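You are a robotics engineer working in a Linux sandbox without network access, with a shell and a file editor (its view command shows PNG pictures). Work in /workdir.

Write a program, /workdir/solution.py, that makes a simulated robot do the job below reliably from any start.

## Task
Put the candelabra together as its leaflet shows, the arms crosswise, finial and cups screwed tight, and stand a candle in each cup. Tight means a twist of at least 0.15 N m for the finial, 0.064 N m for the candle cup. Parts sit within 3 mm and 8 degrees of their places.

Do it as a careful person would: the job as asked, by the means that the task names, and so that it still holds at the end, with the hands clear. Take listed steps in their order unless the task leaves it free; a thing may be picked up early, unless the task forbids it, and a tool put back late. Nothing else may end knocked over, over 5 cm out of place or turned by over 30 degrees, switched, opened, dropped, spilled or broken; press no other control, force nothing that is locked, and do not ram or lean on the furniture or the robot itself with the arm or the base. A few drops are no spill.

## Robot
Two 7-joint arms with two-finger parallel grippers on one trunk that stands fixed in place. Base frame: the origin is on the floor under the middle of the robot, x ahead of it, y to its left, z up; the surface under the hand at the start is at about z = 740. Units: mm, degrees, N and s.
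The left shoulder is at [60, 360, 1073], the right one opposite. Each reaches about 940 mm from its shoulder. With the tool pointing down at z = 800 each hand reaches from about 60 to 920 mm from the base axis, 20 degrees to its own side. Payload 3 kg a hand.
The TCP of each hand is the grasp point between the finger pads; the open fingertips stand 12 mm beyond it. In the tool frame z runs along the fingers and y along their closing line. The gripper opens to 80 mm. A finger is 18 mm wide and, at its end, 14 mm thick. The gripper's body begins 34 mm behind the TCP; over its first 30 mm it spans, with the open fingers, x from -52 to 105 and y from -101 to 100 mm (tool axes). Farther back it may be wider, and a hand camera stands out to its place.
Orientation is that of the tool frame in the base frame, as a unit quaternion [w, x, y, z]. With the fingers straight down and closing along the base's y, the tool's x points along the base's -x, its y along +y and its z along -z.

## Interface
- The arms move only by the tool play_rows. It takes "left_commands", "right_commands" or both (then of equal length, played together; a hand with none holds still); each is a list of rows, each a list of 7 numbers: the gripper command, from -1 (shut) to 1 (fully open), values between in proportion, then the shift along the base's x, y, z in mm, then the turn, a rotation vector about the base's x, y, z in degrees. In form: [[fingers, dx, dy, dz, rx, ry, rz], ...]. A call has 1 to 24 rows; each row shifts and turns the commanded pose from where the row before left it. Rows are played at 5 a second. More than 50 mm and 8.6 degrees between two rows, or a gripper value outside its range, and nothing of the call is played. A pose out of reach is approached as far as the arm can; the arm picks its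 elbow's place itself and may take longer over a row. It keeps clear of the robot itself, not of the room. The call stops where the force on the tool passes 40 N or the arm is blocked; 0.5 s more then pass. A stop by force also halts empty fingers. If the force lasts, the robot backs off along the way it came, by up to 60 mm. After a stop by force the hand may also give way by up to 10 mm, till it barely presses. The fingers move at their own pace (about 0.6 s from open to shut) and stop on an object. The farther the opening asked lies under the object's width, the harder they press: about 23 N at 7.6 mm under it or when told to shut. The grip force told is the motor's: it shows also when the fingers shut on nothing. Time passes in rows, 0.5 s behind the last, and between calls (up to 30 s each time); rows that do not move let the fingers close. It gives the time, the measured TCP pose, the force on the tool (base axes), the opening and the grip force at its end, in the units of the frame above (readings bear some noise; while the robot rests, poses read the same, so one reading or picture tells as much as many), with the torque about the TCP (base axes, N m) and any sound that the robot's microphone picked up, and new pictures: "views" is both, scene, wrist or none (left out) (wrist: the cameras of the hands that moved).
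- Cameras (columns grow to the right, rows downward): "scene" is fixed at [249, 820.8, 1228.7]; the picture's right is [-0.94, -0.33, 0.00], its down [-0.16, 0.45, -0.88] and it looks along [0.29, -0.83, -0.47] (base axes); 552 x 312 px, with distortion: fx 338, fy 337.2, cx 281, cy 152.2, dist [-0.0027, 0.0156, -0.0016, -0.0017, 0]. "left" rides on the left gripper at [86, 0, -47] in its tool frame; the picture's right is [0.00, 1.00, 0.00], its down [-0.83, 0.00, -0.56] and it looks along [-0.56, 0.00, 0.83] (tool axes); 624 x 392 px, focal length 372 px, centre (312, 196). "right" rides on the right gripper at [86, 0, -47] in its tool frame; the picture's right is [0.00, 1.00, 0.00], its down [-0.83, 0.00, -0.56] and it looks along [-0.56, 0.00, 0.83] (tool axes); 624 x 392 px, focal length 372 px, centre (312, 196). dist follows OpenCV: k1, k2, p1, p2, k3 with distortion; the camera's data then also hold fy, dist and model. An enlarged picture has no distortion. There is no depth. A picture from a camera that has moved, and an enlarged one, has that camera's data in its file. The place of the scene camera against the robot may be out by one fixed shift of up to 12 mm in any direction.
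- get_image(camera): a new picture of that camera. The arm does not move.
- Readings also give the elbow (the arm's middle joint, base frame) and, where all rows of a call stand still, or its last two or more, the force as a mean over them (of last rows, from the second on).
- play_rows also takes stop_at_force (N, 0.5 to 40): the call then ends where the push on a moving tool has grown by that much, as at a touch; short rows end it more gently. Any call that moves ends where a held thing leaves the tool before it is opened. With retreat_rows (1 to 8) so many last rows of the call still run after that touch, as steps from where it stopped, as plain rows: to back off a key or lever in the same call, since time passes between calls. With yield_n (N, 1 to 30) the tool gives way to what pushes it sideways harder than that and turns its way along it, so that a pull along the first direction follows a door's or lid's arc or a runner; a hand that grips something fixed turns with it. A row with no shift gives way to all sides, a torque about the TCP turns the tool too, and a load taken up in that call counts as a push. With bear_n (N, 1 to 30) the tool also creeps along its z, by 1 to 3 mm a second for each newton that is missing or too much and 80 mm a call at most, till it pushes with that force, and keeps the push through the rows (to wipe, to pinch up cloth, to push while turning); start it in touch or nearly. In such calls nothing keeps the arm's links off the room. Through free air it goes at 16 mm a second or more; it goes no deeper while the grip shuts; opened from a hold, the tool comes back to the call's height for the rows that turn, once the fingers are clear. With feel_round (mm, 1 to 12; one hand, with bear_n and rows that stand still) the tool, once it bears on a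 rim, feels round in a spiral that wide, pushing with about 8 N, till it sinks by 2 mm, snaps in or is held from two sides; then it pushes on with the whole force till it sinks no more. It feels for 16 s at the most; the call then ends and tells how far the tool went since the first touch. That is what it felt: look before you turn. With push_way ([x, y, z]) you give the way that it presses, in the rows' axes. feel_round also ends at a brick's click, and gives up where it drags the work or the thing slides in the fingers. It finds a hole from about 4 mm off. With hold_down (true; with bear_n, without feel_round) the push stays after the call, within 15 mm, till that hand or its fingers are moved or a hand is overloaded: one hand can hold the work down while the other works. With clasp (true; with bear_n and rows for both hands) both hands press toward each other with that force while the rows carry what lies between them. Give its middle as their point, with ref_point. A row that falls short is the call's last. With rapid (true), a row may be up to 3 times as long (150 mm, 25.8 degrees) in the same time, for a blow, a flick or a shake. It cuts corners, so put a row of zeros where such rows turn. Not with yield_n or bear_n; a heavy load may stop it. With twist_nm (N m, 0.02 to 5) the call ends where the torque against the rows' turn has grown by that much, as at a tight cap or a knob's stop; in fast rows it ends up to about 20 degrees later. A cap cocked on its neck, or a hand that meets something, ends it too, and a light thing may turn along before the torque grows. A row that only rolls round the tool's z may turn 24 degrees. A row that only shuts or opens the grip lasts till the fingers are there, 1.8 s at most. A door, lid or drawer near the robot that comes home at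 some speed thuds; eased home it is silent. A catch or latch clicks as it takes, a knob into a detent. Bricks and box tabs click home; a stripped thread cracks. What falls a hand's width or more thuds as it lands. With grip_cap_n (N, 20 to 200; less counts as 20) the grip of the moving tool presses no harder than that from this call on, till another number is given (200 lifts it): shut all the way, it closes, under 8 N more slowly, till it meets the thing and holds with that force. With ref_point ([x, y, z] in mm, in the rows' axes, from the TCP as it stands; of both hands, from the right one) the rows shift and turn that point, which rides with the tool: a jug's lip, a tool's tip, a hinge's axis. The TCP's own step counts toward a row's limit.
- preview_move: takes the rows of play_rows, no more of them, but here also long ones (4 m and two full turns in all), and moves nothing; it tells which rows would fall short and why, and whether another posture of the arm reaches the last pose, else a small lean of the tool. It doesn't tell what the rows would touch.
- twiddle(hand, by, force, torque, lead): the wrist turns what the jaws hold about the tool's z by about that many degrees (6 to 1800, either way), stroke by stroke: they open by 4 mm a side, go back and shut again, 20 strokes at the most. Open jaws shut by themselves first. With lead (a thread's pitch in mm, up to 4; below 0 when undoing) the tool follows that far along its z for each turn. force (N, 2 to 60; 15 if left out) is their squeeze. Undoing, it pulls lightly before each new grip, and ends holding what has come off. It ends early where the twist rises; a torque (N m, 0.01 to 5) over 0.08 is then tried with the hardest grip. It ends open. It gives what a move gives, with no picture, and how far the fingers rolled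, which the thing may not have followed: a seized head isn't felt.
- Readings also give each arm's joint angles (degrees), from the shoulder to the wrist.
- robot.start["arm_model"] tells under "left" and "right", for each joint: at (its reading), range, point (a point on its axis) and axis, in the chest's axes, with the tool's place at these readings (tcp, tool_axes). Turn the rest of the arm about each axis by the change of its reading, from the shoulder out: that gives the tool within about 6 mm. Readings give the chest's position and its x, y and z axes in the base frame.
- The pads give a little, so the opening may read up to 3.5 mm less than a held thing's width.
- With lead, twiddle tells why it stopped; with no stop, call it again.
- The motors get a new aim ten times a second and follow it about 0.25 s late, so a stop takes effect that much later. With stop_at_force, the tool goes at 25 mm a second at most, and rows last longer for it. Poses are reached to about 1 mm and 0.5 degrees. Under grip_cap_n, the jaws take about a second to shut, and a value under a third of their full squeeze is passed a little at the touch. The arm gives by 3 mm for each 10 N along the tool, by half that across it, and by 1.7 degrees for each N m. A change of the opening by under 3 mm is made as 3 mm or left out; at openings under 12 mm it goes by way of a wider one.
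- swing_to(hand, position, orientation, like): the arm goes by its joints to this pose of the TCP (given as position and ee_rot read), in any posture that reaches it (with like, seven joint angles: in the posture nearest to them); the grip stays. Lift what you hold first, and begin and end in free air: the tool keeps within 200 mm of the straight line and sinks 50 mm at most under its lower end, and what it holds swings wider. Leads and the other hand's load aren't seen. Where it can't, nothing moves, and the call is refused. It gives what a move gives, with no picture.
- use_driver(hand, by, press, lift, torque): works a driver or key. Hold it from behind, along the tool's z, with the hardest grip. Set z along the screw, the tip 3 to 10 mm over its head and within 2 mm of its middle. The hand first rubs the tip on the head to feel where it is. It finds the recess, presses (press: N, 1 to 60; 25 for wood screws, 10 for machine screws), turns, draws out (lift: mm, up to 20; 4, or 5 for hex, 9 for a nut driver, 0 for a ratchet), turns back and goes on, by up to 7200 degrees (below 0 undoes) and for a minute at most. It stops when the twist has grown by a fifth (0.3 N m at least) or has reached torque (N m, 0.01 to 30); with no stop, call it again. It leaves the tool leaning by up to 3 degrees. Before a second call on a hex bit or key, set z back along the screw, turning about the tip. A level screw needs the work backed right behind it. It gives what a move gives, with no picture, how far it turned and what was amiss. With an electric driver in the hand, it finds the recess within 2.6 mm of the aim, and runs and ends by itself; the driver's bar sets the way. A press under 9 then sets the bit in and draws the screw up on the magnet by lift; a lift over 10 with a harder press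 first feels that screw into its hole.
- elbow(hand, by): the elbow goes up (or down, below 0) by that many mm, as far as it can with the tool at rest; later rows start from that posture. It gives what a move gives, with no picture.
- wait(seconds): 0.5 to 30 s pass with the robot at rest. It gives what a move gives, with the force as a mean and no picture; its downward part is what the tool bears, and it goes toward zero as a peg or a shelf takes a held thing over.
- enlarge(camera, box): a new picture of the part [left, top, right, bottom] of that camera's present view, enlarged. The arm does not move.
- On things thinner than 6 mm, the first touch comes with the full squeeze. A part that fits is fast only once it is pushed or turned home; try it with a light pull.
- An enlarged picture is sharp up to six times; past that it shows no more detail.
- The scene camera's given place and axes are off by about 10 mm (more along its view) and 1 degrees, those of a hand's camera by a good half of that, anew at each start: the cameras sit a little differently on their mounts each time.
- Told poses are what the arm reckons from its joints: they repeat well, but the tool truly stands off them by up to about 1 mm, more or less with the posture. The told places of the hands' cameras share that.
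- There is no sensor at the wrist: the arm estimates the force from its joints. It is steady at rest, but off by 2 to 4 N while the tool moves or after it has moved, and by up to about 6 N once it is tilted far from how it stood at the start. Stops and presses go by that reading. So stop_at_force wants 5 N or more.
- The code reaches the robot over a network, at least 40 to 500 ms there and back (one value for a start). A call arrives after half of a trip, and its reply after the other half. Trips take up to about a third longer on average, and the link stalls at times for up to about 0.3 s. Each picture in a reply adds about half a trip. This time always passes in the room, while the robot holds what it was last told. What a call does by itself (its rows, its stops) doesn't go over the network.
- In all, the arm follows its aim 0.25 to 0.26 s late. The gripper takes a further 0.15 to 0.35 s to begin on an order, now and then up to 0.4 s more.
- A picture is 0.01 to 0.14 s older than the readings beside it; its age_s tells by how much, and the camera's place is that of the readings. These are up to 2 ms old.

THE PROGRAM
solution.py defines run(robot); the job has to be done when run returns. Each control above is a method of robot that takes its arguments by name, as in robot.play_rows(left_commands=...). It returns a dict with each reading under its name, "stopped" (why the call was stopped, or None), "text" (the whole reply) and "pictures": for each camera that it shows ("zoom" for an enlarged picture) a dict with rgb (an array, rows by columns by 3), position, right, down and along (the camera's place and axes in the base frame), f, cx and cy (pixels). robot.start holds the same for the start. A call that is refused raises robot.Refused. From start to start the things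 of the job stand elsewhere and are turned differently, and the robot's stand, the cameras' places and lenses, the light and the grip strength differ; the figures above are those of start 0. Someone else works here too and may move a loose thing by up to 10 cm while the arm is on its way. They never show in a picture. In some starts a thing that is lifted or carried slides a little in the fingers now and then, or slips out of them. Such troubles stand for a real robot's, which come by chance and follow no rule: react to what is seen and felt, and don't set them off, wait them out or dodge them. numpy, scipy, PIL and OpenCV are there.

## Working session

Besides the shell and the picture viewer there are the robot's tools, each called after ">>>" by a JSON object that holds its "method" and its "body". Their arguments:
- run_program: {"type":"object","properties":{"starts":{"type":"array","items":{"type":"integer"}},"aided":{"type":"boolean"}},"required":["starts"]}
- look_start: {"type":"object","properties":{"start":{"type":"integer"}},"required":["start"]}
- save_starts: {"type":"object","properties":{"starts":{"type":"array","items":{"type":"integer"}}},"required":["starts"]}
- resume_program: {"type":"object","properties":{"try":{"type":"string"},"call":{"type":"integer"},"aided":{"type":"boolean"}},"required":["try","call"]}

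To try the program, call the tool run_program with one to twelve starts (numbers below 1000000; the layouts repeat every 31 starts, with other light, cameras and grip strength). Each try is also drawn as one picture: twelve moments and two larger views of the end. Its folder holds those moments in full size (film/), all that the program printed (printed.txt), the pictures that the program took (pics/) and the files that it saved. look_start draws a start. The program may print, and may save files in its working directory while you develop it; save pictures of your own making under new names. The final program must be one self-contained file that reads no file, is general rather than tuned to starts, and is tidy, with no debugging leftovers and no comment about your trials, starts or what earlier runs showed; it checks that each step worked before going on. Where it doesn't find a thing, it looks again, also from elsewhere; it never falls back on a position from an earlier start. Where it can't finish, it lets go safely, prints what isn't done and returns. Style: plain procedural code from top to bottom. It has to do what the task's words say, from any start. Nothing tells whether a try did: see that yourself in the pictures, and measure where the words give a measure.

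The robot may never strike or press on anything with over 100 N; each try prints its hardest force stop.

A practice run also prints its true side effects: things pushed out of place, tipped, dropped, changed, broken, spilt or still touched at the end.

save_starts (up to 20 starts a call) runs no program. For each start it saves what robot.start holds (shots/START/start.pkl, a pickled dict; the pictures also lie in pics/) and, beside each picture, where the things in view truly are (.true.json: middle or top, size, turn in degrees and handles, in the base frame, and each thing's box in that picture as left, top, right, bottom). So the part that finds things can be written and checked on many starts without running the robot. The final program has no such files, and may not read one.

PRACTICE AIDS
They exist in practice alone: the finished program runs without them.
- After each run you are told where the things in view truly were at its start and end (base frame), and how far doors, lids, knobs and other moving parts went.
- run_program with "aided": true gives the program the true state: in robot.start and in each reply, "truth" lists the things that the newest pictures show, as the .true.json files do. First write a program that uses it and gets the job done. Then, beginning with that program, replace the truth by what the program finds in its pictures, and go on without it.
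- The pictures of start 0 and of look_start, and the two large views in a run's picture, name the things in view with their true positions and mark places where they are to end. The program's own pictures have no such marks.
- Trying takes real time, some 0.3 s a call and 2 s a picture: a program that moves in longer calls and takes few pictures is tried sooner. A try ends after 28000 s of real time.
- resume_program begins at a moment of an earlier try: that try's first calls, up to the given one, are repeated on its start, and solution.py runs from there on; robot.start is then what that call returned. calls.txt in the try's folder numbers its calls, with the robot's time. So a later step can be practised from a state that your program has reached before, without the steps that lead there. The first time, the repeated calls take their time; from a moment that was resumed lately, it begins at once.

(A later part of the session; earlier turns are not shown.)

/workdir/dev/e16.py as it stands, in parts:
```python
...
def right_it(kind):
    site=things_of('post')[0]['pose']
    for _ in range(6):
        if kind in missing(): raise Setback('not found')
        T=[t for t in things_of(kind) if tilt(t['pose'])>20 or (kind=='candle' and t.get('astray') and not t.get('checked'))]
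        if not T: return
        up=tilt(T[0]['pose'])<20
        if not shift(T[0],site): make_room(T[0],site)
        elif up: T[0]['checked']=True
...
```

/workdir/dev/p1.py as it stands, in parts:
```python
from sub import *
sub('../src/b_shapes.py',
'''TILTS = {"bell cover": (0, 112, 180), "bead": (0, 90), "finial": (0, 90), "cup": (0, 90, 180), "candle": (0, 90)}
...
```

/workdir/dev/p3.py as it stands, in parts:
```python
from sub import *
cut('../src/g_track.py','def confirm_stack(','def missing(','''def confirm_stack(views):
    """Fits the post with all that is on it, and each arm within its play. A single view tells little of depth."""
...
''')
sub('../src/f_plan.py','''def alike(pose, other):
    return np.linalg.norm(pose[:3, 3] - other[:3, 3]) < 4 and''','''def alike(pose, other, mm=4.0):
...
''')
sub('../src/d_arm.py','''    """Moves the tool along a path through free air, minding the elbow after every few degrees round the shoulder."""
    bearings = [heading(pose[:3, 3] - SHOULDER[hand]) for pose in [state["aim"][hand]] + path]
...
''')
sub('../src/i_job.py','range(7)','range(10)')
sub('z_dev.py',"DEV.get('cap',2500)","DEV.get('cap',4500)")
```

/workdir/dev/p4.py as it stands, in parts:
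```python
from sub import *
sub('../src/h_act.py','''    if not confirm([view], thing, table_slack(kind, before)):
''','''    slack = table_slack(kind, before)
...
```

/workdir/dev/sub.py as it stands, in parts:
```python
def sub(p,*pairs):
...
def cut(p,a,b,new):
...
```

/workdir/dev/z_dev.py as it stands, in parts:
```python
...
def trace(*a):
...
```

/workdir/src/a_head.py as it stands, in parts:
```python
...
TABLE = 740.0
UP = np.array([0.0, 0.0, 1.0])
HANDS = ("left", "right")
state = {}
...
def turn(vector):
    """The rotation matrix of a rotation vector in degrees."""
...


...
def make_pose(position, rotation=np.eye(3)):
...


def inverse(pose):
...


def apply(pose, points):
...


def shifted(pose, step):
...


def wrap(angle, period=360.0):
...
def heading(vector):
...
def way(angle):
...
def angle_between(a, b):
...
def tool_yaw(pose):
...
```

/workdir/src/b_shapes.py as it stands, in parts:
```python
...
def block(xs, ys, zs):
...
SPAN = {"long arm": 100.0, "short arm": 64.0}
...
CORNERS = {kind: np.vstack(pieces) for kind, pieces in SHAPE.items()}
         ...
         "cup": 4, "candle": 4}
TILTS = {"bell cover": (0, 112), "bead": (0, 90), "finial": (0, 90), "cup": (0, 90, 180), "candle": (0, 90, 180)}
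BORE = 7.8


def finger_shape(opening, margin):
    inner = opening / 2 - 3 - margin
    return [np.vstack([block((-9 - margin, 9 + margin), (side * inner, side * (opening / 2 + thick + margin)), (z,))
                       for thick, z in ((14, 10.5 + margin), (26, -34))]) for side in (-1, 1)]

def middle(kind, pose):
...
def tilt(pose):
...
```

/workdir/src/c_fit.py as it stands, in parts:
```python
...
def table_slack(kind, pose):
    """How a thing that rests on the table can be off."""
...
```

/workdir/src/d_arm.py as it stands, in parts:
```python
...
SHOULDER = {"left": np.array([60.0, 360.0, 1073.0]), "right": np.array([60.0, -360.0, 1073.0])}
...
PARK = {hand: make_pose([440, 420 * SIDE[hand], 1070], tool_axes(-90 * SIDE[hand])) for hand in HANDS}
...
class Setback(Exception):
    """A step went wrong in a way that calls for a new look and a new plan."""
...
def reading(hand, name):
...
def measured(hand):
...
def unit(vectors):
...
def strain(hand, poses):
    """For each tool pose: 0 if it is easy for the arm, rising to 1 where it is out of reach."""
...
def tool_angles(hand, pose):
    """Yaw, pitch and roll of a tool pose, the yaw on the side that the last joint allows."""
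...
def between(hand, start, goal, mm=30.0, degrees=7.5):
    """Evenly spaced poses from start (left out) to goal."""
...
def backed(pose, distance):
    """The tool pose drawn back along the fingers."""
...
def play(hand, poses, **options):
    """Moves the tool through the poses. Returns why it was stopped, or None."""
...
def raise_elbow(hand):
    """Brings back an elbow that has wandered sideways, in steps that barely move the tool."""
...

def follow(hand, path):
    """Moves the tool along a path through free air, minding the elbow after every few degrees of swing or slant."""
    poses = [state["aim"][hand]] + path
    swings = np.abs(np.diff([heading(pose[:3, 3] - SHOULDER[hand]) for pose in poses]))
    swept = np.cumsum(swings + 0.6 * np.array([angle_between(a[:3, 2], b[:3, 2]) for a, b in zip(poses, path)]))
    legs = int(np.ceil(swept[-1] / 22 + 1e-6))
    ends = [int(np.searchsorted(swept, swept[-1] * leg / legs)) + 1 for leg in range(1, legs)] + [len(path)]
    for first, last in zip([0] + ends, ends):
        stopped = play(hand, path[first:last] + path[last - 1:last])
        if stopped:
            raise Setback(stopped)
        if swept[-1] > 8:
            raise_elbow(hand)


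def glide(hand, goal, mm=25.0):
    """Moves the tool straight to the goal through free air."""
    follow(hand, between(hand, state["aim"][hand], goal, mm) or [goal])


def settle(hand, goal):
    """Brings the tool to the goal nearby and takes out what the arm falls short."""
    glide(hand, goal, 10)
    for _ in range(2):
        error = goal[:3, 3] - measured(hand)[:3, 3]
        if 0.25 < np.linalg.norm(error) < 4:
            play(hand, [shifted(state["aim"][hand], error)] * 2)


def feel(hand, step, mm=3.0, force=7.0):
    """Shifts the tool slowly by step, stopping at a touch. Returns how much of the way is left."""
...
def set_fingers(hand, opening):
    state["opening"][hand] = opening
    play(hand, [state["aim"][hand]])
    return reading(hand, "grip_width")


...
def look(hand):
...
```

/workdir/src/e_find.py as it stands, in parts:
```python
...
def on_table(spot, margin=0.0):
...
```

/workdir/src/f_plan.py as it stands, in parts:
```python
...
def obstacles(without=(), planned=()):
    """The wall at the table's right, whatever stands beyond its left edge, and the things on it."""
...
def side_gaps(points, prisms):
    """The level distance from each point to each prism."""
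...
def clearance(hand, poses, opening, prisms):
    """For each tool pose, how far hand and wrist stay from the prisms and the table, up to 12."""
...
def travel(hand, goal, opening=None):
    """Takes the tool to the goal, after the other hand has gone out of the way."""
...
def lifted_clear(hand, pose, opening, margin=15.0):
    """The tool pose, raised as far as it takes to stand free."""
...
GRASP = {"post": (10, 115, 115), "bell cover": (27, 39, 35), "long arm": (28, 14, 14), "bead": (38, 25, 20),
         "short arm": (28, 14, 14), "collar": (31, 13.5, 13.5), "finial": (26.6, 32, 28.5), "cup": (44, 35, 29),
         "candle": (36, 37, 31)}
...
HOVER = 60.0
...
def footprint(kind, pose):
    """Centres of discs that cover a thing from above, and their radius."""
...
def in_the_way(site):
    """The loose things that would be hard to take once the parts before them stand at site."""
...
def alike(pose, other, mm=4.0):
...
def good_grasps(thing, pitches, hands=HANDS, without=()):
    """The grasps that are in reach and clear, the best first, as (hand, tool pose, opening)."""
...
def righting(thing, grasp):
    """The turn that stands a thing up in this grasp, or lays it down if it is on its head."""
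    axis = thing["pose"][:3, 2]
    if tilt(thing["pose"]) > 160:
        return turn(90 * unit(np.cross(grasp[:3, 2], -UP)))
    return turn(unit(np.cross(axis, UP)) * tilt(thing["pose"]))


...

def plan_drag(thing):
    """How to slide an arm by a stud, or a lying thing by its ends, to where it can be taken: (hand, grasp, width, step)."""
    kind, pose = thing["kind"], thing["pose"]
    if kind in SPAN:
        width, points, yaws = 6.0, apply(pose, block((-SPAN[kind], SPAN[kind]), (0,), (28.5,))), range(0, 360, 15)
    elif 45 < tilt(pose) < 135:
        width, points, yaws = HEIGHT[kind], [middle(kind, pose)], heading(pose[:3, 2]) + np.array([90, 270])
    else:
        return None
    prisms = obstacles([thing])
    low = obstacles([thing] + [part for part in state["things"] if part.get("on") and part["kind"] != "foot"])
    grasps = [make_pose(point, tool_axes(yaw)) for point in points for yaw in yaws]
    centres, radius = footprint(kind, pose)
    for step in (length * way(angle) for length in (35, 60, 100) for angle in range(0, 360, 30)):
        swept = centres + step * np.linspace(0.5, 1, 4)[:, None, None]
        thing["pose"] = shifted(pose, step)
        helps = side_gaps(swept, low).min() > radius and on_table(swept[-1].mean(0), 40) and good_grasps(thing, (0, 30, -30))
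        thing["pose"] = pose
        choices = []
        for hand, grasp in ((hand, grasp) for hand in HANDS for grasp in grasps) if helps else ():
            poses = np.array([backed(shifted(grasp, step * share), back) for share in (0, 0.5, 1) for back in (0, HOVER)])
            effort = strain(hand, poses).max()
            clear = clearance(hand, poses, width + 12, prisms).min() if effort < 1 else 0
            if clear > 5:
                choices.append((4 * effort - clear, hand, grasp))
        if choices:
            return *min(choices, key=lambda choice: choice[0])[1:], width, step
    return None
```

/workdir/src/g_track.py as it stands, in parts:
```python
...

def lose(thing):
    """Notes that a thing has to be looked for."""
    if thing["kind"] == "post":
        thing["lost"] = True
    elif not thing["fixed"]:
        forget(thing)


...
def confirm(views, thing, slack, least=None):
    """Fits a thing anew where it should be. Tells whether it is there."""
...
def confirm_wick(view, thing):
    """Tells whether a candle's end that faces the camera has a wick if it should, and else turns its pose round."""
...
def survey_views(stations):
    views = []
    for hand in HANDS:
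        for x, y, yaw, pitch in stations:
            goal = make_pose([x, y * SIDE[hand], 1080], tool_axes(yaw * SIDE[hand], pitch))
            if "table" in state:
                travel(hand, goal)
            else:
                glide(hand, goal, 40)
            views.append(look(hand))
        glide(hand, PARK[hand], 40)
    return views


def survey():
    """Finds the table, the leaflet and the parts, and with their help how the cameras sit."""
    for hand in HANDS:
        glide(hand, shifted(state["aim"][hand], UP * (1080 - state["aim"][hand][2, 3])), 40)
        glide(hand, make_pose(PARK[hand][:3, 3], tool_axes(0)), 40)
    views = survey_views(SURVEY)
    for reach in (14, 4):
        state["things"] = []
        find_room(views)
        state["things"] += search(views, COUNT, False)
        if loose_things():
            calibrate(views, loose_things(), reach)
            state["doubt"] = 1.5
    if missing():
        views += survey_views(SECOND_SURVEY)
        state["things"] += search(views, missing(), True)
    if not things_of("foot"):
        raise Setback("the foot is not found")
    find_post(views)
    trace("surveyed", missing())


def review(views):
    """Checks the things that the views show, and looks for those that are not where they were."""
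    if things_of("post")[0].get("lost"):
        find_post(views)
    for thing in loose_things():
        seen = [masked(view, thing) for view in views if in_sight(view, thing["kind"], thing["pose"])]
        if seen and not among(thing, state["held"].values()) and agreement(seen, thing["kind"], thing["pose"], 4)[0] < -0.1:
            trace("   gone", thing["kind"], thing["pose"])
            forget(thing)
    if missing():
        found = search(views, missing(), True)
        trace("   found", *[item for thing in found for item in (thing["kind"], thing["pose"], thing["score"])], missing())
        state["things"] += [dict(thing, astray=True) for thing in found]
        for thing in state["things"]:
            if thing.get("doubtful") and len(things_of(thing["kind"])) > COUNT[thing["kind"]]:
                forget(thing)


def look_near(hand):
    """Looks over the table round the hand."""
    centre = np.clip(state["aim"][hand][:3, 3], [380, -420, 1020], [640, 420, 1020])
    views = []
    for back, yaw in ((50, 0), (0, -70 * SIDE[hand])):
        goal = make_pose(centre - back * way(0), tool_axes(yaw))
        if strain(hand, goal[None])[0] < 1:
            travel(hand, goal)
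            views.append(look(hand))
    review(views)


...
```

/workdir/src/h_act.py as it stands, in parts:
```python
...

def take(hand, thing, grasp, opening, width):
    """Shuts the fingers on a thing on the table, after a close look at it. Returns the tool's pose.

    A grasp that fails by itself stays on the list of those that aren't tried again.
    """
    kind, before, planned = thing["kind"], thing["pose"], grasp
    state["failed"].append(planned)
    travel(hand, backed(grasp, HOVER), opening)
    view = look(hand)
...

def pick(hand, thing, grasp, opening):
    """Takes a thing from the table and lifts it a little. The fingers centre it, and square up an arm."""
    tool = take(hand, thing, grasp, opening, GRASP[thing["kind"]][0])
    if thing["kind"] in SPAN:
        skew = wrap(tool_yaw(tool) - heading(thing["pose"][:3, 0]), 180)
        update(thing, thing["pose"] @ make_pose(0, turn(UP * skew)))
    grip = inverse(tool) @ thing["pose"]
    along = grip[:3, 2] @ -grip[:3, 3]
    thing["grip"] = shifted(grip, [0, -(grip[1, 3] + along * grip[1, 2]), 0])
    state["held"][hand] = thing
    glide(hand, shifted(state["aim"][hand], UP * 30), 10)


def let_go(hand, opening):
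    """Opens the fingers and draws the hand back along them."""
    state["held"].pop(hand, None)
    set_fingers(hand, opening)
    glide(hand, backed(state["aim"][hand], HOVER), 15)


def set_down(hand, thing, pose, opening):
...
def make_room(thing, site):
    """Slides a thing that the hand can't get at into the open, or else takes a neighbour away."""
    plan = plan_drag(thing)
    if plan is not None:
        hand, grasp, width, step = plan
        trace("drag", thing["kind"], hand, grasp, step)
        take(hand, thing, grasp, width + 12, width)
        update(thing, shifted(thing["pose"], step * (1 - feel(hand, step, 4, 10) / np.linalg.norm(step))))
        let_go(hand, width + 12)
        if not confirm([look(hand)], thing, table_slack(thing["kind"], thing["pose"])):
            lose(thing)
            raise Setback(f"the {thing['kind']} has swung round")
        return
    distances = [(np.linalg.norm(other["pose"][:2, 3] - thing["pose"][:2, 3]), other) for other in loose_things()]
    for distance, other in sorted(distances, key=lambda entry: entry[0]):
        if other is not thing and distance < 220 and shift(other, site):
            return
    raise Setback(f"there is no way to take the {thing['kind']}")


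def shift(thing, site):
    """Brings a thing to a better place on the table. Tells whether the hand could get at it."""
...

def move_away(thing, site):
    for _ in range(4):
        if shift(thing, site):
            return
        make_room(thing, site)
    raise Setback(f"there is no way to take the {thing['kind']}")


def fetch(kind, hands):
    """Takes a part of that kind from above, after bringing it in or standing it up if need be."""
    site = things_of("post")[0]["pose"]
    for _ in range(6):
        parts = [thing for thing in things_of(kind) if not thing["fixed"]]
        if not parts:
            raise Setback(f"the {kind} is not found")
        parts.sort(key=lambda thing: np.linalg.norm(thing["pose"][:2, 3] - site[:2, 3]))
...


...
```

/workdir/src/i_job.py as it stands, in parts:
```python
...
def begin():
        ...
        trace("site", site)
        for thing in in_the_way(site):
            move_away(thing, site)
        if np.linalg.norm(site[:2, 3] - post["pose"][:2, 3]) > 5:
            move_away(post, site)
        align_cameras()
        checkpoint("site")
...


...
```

```bash
cd /workdir/dev; cat > p5.py <<'E'
from sub import *
sub('../src/b_shapes.py','''TILTS = {"bell cover": (0, 112), "bead": (0, 90), "finial": (0, 90), "cup": (0, 90, 180), "candle": (0, 90, 180)}
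BORE = 7.8
''','''BORE = 7.8

# The tilts at which a part can rest, and the lean from which it falls upright by itself.
TILTS = {"bell cover": (0, 113), "bead": (0, 90), "collar": (0, 90), "finial": (0, 90), "cup": (0, 57, 180),
         "candle": (0, 90, 180)}
SAFE_LEAN = {"bell cover": 30, "collar": 40}
''')
sub('../src/g_track.py','[dict(thing, astray=True) for thing in found]','[dict(thing, toppled=tilt(thing["pose"]) > 20) for thing in found]',
'[380, -420, 1020], [640, 420, 1020]','[460, -420, 1020], [640, 420, 1020]')
cut('../src/d_arm.py','def follow(','def settle(','''def follow(hand, path):
    """Moves the tool along a path through free air. Any swing or turn sends the elbow wandering, so it goes in legs."""
    poses = [state["aim"][hand]] + path
    swings = np.abs(np.diff([heading(pose[:3, 3] - SHOULDER[hand]) for pose in poses]))
    turns = np.abs(np.diff([tool_angles(hand, pose) for pose in poses], axis=0)) @ [0.3, 0.6, 0.6]
    swept = np.cumsum(swings + turns)
    legs = int(np.ceil(swept[-1] / 25 + 1e-6))
    ends = [int(np.searchsorted(swept, swept[-1] * leg / legs)) + 1 for leg in range(1, legs)] + [len(path)]
    for first, last in zip([0] + ends, ends):
        stopped = play(hand, path[first:last] + path[last - 1:last])
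        if stopped:
            raise Setback(stopped)
        raise_elbow(hand)


def glide(hand, goal, mm=25.0):
    """Moves the tool straight to a goal nearby."""
    stopped = play(hand, (between(hand, state["aim"][hand], goal, mm) or [goal]) + [goal])
    if stopped:
        raise Setback(stopped)


def sweep(hand, goal):
    """Moves the tool straight to the goal, high above the table."""
    follow(hand, between(hand, state["aim"][hand], goal, 40) or [goal])


''')
sub('../src/g_track.py','glide(hand, goal, 40)','sweep(hand, goal)','glide(hand, PARK[hand], 40)','sweep(hand, PARK[hand])',
'''        glide(hand, shifted(state["aim"][hand], UP * (1080 - state["aim"][hand][2, 3])), 40)
        glide(hand, make_pose(PARK[hand][:3, 3], tool_axes(0)), 40)
''','''        sweep(hand, shifted(state["aim"][hand], UP * (1080 - state["aim"][hand][2, 3])))
        sweep(hand, make_pose(PARK[hand][:3, 3], tool_axes(0)))
''')
sub('../src/f_plan.py','''    return turn(unit(np.cross(axis, UP)) * tilt(thing["pose"]))
''','''    lean = SAFE_LEAN.get(thing["kind"], 0) * (tilt(thing["pose"]) > 45)
    return turn(unit(np.cross(axis, UP)) * (tilt(thing["pose"]) - lean))
''','''            state["opening"][hand] = opening
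            for path in paths:
''','''            state["opening"][hand] = opening
            raise_elbow(hand)
            for path in paths:
''')
cut('../src/f_plan.py','def plan_drag(',None,'''def drag_grasps(thing):
    """Ways to hold an arm by a stud, or a toppled part however it lies, as (tool pose, width)."""
    kind, pose = thing["kind"], thing["pose"]
    if kind in SPAN:
        studs = apply(pose, block((-SPAN[kind], SPAN[kind]), (0,), (28.5,)))
        return [(make_pose(stud, tool_axes(yaw)), 6.0) for stud in studs for yaw in range(0, 360, 15)]
    point, grasps = middle(kind, pose), []
    point[2] = max(point[2], TABLE + 17)
    for axes in (tool_axes(yaw, pitch) for pitch in (0, 45, -30, -45, -60) for yaw in range(0, 360, 15) if tilt(pose) > 20):
        across = (apply(pose, CORNERS[kind]) - point) @ axes[:, 1]
        grasps.append((make_pose(point + axes[:, 1] * (across.min() + across.max()) / 2, axes), np.ptp(across)))
    return grasps


def plan_drag(thing):
    """How to slide a thing to where it can be taken: (hand, grasp, width, step), or None."""
    kind, pose = thing["kind"], thing["pose"]
    prisms = obstacles([thing])
    low = obstacles([thing] + [part for part in state["things"] if part.get("on") and part["kind"] != "foot"])

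    def awkwardness(hand, grasp, width, steps):
        poses = np.array([backed(shifted(grasp, step), back) for step in steps for back in (0, HOVER)])
        effort = strain(hand, poses).max()
        clear = clearance(hand, poses, width + 12, prisms).min() if effort < 1 else 0
        skew = 0 if kind in SPAN else abs(wrap(tool_yaw(grasp) - heading(pose[:3, 2]), 90))
        return 4 * effort - clear + skew / 10 + (1 + grasp[2, 2]) * 10 if clear > 5 else np.inf

    grasps = [(hand, grasp, width) for grasp, width in drag_grasps(thing) for hand in HANDS
              if not any(alike(grasp, failed) for failed in state["failed"]) and awkwardness(hand, grasp, width, [0]) < np.inf]
    centres, radius = footprint(kind, pose)
    for step in (length * way(angle) for length in (35, 60, 100, 150) for angle in range(0, 360, 30) if grasps):
        swept = centres + step * np.linspace(0.5, 1, 4)[:, None, None]
        thing["pose"] = shifted(pose, step)
        helps = (side_gaps(swept, low).min() > radius and on_table(swept[-1].mean(0), 40)
                 and good_grasps(thing, (0,) if kind not in SPAN else (0, 30, -30)))
        thing["pose"] = pose
        costs = [awkwardness(*grasp, [0, step / 2, step]) for grasp in grasps] if helps else [np.inf]
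        if min(costs) < np.inf:
            return *grasps[np.argmin(costs)], step
    return None
''')
cut('../src/h_act.py','def take(','def pick(','''def approach(hand, grasp, opening):
    """Takes the open hand to the start of a grasp. Returns the views of the thing on the way.

    The camera of a hand that slants forward looks too flatly to tell depth, so it first looks from higher up.
    """
    yaw, pitch, _ = tool_angles(hand, grasp)
    lookout = lifted_clear(hand, make_pose(backed(grasp, 130)[:3, 3], tool_axes(yaw, pitch / 3)), opening)
    views = []
    for pose in [lookout] * (pitch > 20 and strain(hand, lookout[None])[0] < 1) + [backed(grasp, HOVER)]:
        travel(hand, pose, opening)
        views.append(look(hand))
    return views


def take(hand, thing, grasp, opening, least, most):
    """Shuts the fingers on a thing on the table, after a close look at it. Returns the tool's pose.

    The fingers are to stop between least and most. A grasp that fails by itself isn't tried again.
    """
    kind, before, planned = thing["kind"], thing["pose"], grasp
    state["failed"].append(planned)
    views = approach(hand, grasp, opening)
    state["failed"].pop()
    slack = table_slack(kind, before)
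    if not (confirm(views, thing, [1, 1] + slack[2:], 0.7) or confirm(views, thing, slack)):
        lose(thing)
        raise Setback(f"the {kind} is not where it was seen")
    if kind == "candle" and thing.get("toppled") and not confirm_wick(views[0], thing):
        raise Setback("the candle's wick is at its other end")
    grasp = thing["pose"] @ inverse(before) @ grasp
    if not alike(grasp, planned, 6):
        raise Setback(f"the {kind} has moved")
    state["failed"].append(planned)
    settle(hand, backed(grasp, HOVER - 10))
    if feel(hand, (HOVER - 10) * grasp[:3, 2], 4) > 2.5:
        raise Setback(f"the hand met something on its way to the {kind}")
    tool = measured(hand)
    felt = set_fingers(hand, 0)
    trace("width", kind, hand, felt, reading(hand, "gripper_force"), tool_angles(hand, tool))
    if not least < felt < most:
        raise Setback(f"the fingers missed the {kind}")
    state["failed"].pop()
    return tool


''')
sub('../src/h_act.py','''    tool = take(hand, thing, grasp, opening, GRASP[thing["kind"]][0])
''','''    width = GRASP[thing["kind"]][0]
    tool = take(hand, thing, grasp, opening, width - 5.5, width + 2.5)
''','''    let_go(hand, opening)


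def make_room''','''    let_go(hand, opening)
    if angle_between(pose[:3, 2], thing["pose"][:3, 2]) > 10:
        lose(thing)
        look_near(hand)


def make_room''',
'''        take(hand, thing, grasp, width + 12, width)
''','''        take(hand, thing, grasp, width + 12, width / 4 - 1, width + 2.5)
''',
'''        if not confirm([look(hand)], thing, table_slack(thing["kind"], thing["pose"])):
            lose(thing)
            raise Setback(f"the {thing['kind']} has swung round")
        return
''','''        lose(thing)
        look_near(hand)
        return
''',
'''def move_away(thing, site):
    for _ in range(4):
        if shift(thing, site):
            return
        make_room(thing, site)
    raise Setback(f"there is no way to take the {thing['kind']}")
''','''def move_away(thing, site):
    if not shift(thing, site):
        make_room(thing, site)
''','''    for _ in range(6):
        parts =''','''    for _ in range(8):
        parts =''')
sub('../src/i_job.py','''        for thing in in_the_way(site):
            move_away(thing, site)
        if np.linalg.norm(site[:2, 3] - post["pose"][:2, 3]) > 5:
            move_away(post, site)
''','''        for _ in range(20):
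            due = in_the_way(site) + [post] * int(np.linalg.norm(site[:2, 3] - post["pose"][:2, 3]) > 15)
            if not due:
                break
            if not shift(due[0], site):
                make_room(due[0], site)
''')
cut('../src/h_act.py','def move_away(','def fetch(','')
sub('e16.py',"t.get('astray')","t.get('toppled')")
E
python3 p5.py; cat t7.py
```

```text
from vis import *
import pickle
R=pickle.load(open('rooms.pkl','rb'))
def scene(s):
    reset();tb,e,L=R[s]
    state['table']=dict(right=-650 if tb['right']<-625 else -600,left=490 if tb['right']<-625 else 540,front=min(tb['front'],300) if s<12 else 300)
    if L: p=make_pose([L[0]['centre'][0]-94,L[0]['centre'][1],740],turn(UP*(L[0]['yaw']+90)))
    elif e: p=e[0]
    else: p=make_pose([900,-40,740])
    state['things']=[dict(kind='leaflet',pose=p,fixed=True)]
    for u in truth(s):
        k=u['kind']
        if k=='leaflet':continue
        p=resting(k,u['centre'],u['yaw']+180,90) if k=='finial' else resting(k,u['centre'],u['yaw'])
        state['things'].append(dict(kind=k,pose=p,fixed=k=='foot'))
        if k=='foot': state['things'].append(dict(kind='post',pose=p,fixed=True));state['things'][-2]['on']=state['things'][-1]
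    state['aim']=dict(PARK)
def go(hand,goal,op,log):
    if route(hand,state['aim'][hand],goal,op,held_load(hand)) is None: log.append('NOROUTE');print(hand,state['aim'][hand][:3,3].round(),tool_angles(hand,state['aim'][hand]).round(),goal[:3,3].round(),tool_angles(hand,goal).round())
    state['aim']=dict(PARK);state['aim'][hand]=goal
def shift(t,site,log):
    state['awkward'].append((t['kind'],t['pose']));p=plan_shift(t,site)
    if p is None and (d:=plan_drag(t)):
        log.append(f"drag {t['kind']} {d[0]} {tool_angles(d[0],d[1])[0]:.0f} {d[3].round()}");t['pose']=shifted(t['pose'],d[3]);p=plan_shift(t,site)
    if p is None: log.append(f"CANNOT {t['kind']} {t['pose'][:2,3].round()}");return False
    hand,g,op,pose=p;go(hand,backed(g,HOVER),op,log);t['grip']=inverse(g)@t['pose'];state['held'][hand]=t;state['aim'][hand]=shifted(g,UP*20)
    if t['kind']=='post': things_of('foot')[0]['pose']=pose
    tool=pose@inverse(t['grip']);go(hand,shifted(tool,UP*25),op,log);state['held']={}
    log.append(f"{t['kind'][:4]}({tool_angles(hand,g)[1]:.0f}>{tool_angles(hand,tool)[1]:.0f})"+(f"{hand[0]}{pose[:2,3].round()}{heading(pose[:3,2]):.0f}" if tilt(pose)>45 else ''));t['pose']=pose;state['aim'][hand]=backed(tool,HOVER);return True
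if __name__=='__main__':
  for s in map(int,sys.argv[1:]):
    scene(s);t0=time.process_time();log=[]
    site=choose_site()
    for t in in_the_way(site): shift(t,site,log)
    post=things_of('post')[0]
    if np.linalg.norm(site[:3,3]-post['pose'][:3,3])>1: shift(post,site,log)
    log.append('|')
    for part in finished(site)[2:]:
        c=[t for t in loose_things() if t['kind']==part['kind']]
        if not c: log.append('absent');continue
        t=min(c,key=lambda t:np.linalg.norm(t['pose'][:2,3]-site[:2,3]))
        H=able_hands(part['kind'],part['pose'])
        if len(H)<2: log.append('only'+H[0]+part['kind'])
        for k in range(4):
            G=good_grasps(t,(0,),H) if tilt(t['pose'])<20 else []
            if G:
                hand,g,op=G[0];go(hand,backed(g,HOVER),op,log)
                c=clearance(hand,[g],op,obstacles([t]))[0]
                if c<8: log.append(f"tight {t['kind']} {c:.0f}")
                t['grip']=inverse(g)@t['pose'];state['held'][hand]=t;state['aim'][hand]=shifted(g,UP*20)
                go(hand,lifted_clear(hand,shifted(placing_poses(hand,t['kind'],t['grip'],part['pose'])[0],UP*40),30),30,log);state['held']={}
                if t['kind'] in THREAD: log.append('w%d'%np.subtract(*turning_room(hand,t['kind'],part['pose'],())))
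                break
            if not shift(t,site,log):break
        t['pose']=part['pose'];t['fixed']=True
    print(s,site[:2,3].round(),round(heading(site[:3,0])),' '.join(log),round(time.process_time()-t0))
```

```bash
cd /workdir; cat mk.sh; wc -l src/*.py; ./mk.sh; python3 -m py_compile solution.py && echo ok; python3 -m pyflakes solution.py 2>/dev/null | head -30
```

```text
#!/bin/bash
# mk.sh [experiment file]: development build
cd /workdir; cat src/[a-y]_*.py dev/z_dev.py $1 > solution.py; python3 -m py_compile solution.py
   72 src/a_head.py
   90 src/b_shapes.py
  257 src/c_fit.py
  217 src/d_arm.py
  154 src/e_find.py
  447 src/f_plan.py
  221 src/g_track.py
  355 src/h_act.py
  127 src/i_job.py
 1940 total
ok
```

```bash
cd /workdir; cat src/a_head.py src/b_shapes.py
```

```text
"""Assembles the candelabra: bell cover, long arm, bead, short arm, collar, finial, cups, candles.

Units are mm and degrees. A pose is a 4 x 4 matrix. A thing's own frame has its origin in the
middle of its underside and z along its axis; an arm runs along its own x.
"""
import cv2
import numpy as np
from scipy import ndimage
from scipy.optimize import least_squares
from scipy.spatial.transform import Rotation

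TABLE = 740.0
UP = np.array([0.0, 0.0, 1.0])
HANDS = ("left", "right")

state = {}


# ---------------------------------------------------------------- poses

def turn(vector):
    """The rotation matrix of a rotation vector in degrees."""
    return cv2.Rodrigues(np.radians(np.asarray(vector, float)))[0]


def turn_vector(rotation):
    return np.degrees(Rotation.from_matrix(rotation).as_rotvec())


def make_pose(position, rotation=np.eye(3)):
    pose = np.eye(4)
    pose[:3, :3] = rotation
    pose[:3, 3] = position
    return pose


def inverse(pose):
    return make_pose(-pose[:3, :3].T @ pose[:3, 3], pose[:3, :3].T)


def apply(pose, points):
    return np.asarray(points, float) @ pose[:3, :3].T + pose[:3, 3]


def shifted(pose, step):
    return make_pose(pose[:3, 3] + step, pose[:3, :3])


def wrap(angle, period=360.0):
    return (angle + period / 2) % period - period / 2


def heading(vector):
    return np.degrees(np.arctan2(vector[1], vector[0]))


def way(angle):
    return np.array([np.cos(np.radians(angle)), np.sin(np.radians(angle)), 0.0])


def angle_between(a, b):
    return np.degrees(np.arccos(np.clip(np.dot(a, b), -1, 1)))


def tool_axes(yaw, pitch=0.0, roll=0.0):
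    """Fingers down, the camera looking toward yaw; pitch lifts the fingers that way."""
    return turn([0, 0, yaw]) @ turn([0, -pitch, 0]) @ turn([roll, 0, 0]) @ np.diag([-1.0, 1.0, -1.0])


def tool_yaw(pose):
    return heading(pose[:3, 1]) - 90.0


# ---------------------------------------------------------------- shapes
# A shape is a list of convex pieces, each a set of corner points.

def ring(radius, z, count=40, x=0.0):
    a = (np.arange(count) + 0.5) * 2 * np.pi / count
    return np.stack([x + radius * np.cos(a), radius * np.sin(a), np.full(count, float(z))], 1)


def lathe(*profiles, count=40, x=0.0):
    """Turned pieces, each from a convex list of (radius, height)."""
    return [np.vstack([ring(r, z, count, x) for r, z in profile]) for profile in profiles]


def block(xs, ys, zs):
    return np.array([[x, y, z] for x in xs for y in ys for z in zs], float)


def arm_shape(span, tube):
    """A hub, and on each side a tube along the points (x, z) and a dish with its stud."""
    pieces = lathe([(14.5, 0), (14.5, 13.2), (13.7, 14)])
    around = ring(4.7, 0, 16)
    for side in (-1, 1):
        pieces += lathe([(9.0, 0), (9.0, 12)], [(22.0, 12), (22.0, DISH_TOP)],
                        [(2.9, DISH_TOP), (2.9, 21), (2.0, 22)], x=side * span)
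        hoops = [around[:, [2, 0, 1]] + [side * x, 0, z] for x, z in tube]
        pieces += [np.vstack(pair) for pair in zip(hoops, hoops[1:])]
    return pieces


SPAN = {"long arm": 100.0, "short arm": 64.0}
DISH_TOP = 14.0
SHAPE = {
    "foot": lathe([(64, 0), (64, 16), (60, 20)], count=72),
    "post": lathe([(7.07, 20), (7.07, 127), (5.7, 128)], count=4) + lathe([(2.9, 128), (2.9, 143.8), (2.0, 145)], count=24),
    "bell cover": lathe([(27.6, 0), (27.6, 3), (22.4, 10), (15.5, 17)], [(15.5, 17), (12.5, 25)],
                        [(12.5, 25), (13.6, 36)]),
    "long arm": arm_shape(100, [(12, 7), (26, 9), (44, 17.5), (52, 19), (62, 17.3), (84, 8.2), (94, 7)]),
    "bead": lathe([(10.7, 0), (15.3, 5), (18.1, 11), (18.9, 18), (18.1, 25), (15.3, 31), (10.7, 36)]),
    "short arm": arm_shape(64, [(12, 7), (58, 7)]),
    "collar": lathe([(11.8, 0), (15.4, 3.3), (15.4, 9), (11.8, 12.2)]),
    "finial": lathe([(12.2, 0), (12.2, 3.5), (8.7, 9.4)], [(8.7, 9.4), (8.7, 16.4)],
                    [(9.6, 16.4), (13.5, 22.8), (13.5, 35.6), (0.1, 49.3)]),
    "cup": lathe([(12.2, 0), (12.2, 11)], [(17, 11), (20, 13.7), (21.4, 18), (21.7, 37.5), (21.1, 39)]),
    "candle": lathe([(18, 0), (18, 43)]),
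    "leaflet": [np.vstack([block((0, 190), (-210, 210), (0, 5)), block((125,), (-210, 210), (262,))])],
}
CORNERS = {kind: np.vstack(pieces) for kind, pieces in SHAPE.items()}
HEIGHT = {kind: corners[:, 2].max() for kind, corners in CORNERS.items()}
RADIUS = {kind: np.hypot(corners[:, 0], corners[:, 1]).max() for kind, corners in CORNERS.items()}
MATERIAL = {"foot": "dark", "bead": "dark", "candle": "wax", "leaflet": "wax"}
COUNT = {"foot": 1, "bell cover": 1, "long arm": 1, "bead": 1, "short arm": 1, "collar": 1, "finial": 1,
         "cup": 4, "candle": 4}
BORE = 7.8

# The tilts at which a part can rest, and the lean from which it falls upright by itself.
TILTS = {"bell cover": (0, 113), "bead": (0, 90), "collar": (0, 90), "finial": (0, 90), "cup": (0, 57, 180),
         "candle": (0, 90, 180)}
SAFE_LEAN = {"bell cover": 30, "collar": 40}


def finger_shape(opening, margin):
    inner = opening / 2 - 3 - margin
    return [np.vstack([block((-9 - margin, 9 + margin), (side * inner, side * (opening / 2 + thick + margin)), (z,))
                       for thick, z in ((14, 10.5 + margin), (26, -34))]) for side in (-1, 1)]


def middle(kind, pose):
    return apply(pose, [0, 0, HEIGHT[kind] / 2])


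def tilt(pose):
    return angle_between(pose[:3, 2], UP)


def grounded(kind, pose):
    """The pose raised or lowered till the thing touches the table."""
    return shifted(pose, UP * (TABLE - apply(pose, CORNERS["foot" if kind == "post" else kind])[:, 2].min()))


def resting(kind, spot, yaw=0.0, lean=0.0):
    """The pose on the table with the middle over spot, the axis leaning toward yaw."""
    rotation = turn([0, 0, yaw]) @ turn([0, lean, 0])
    return grounded(kind, make_pose([*spot[:2], TABLE] - rotation[:, 2] * HEIGHT[kind] / 2, rotation))


def settled(kind, pose):
    """The pose in which a thing comes to rest when it is let go near the table."""
    lean = min(TILTS.get(kind, (0,)), key=lambda lean: abs(lean - tilt(pose)))
    return resting(kind, middle(kind, pose), heading(pose[:3, 2] if 0 < lean < 180 else pose[:3, 0]), lean)
```

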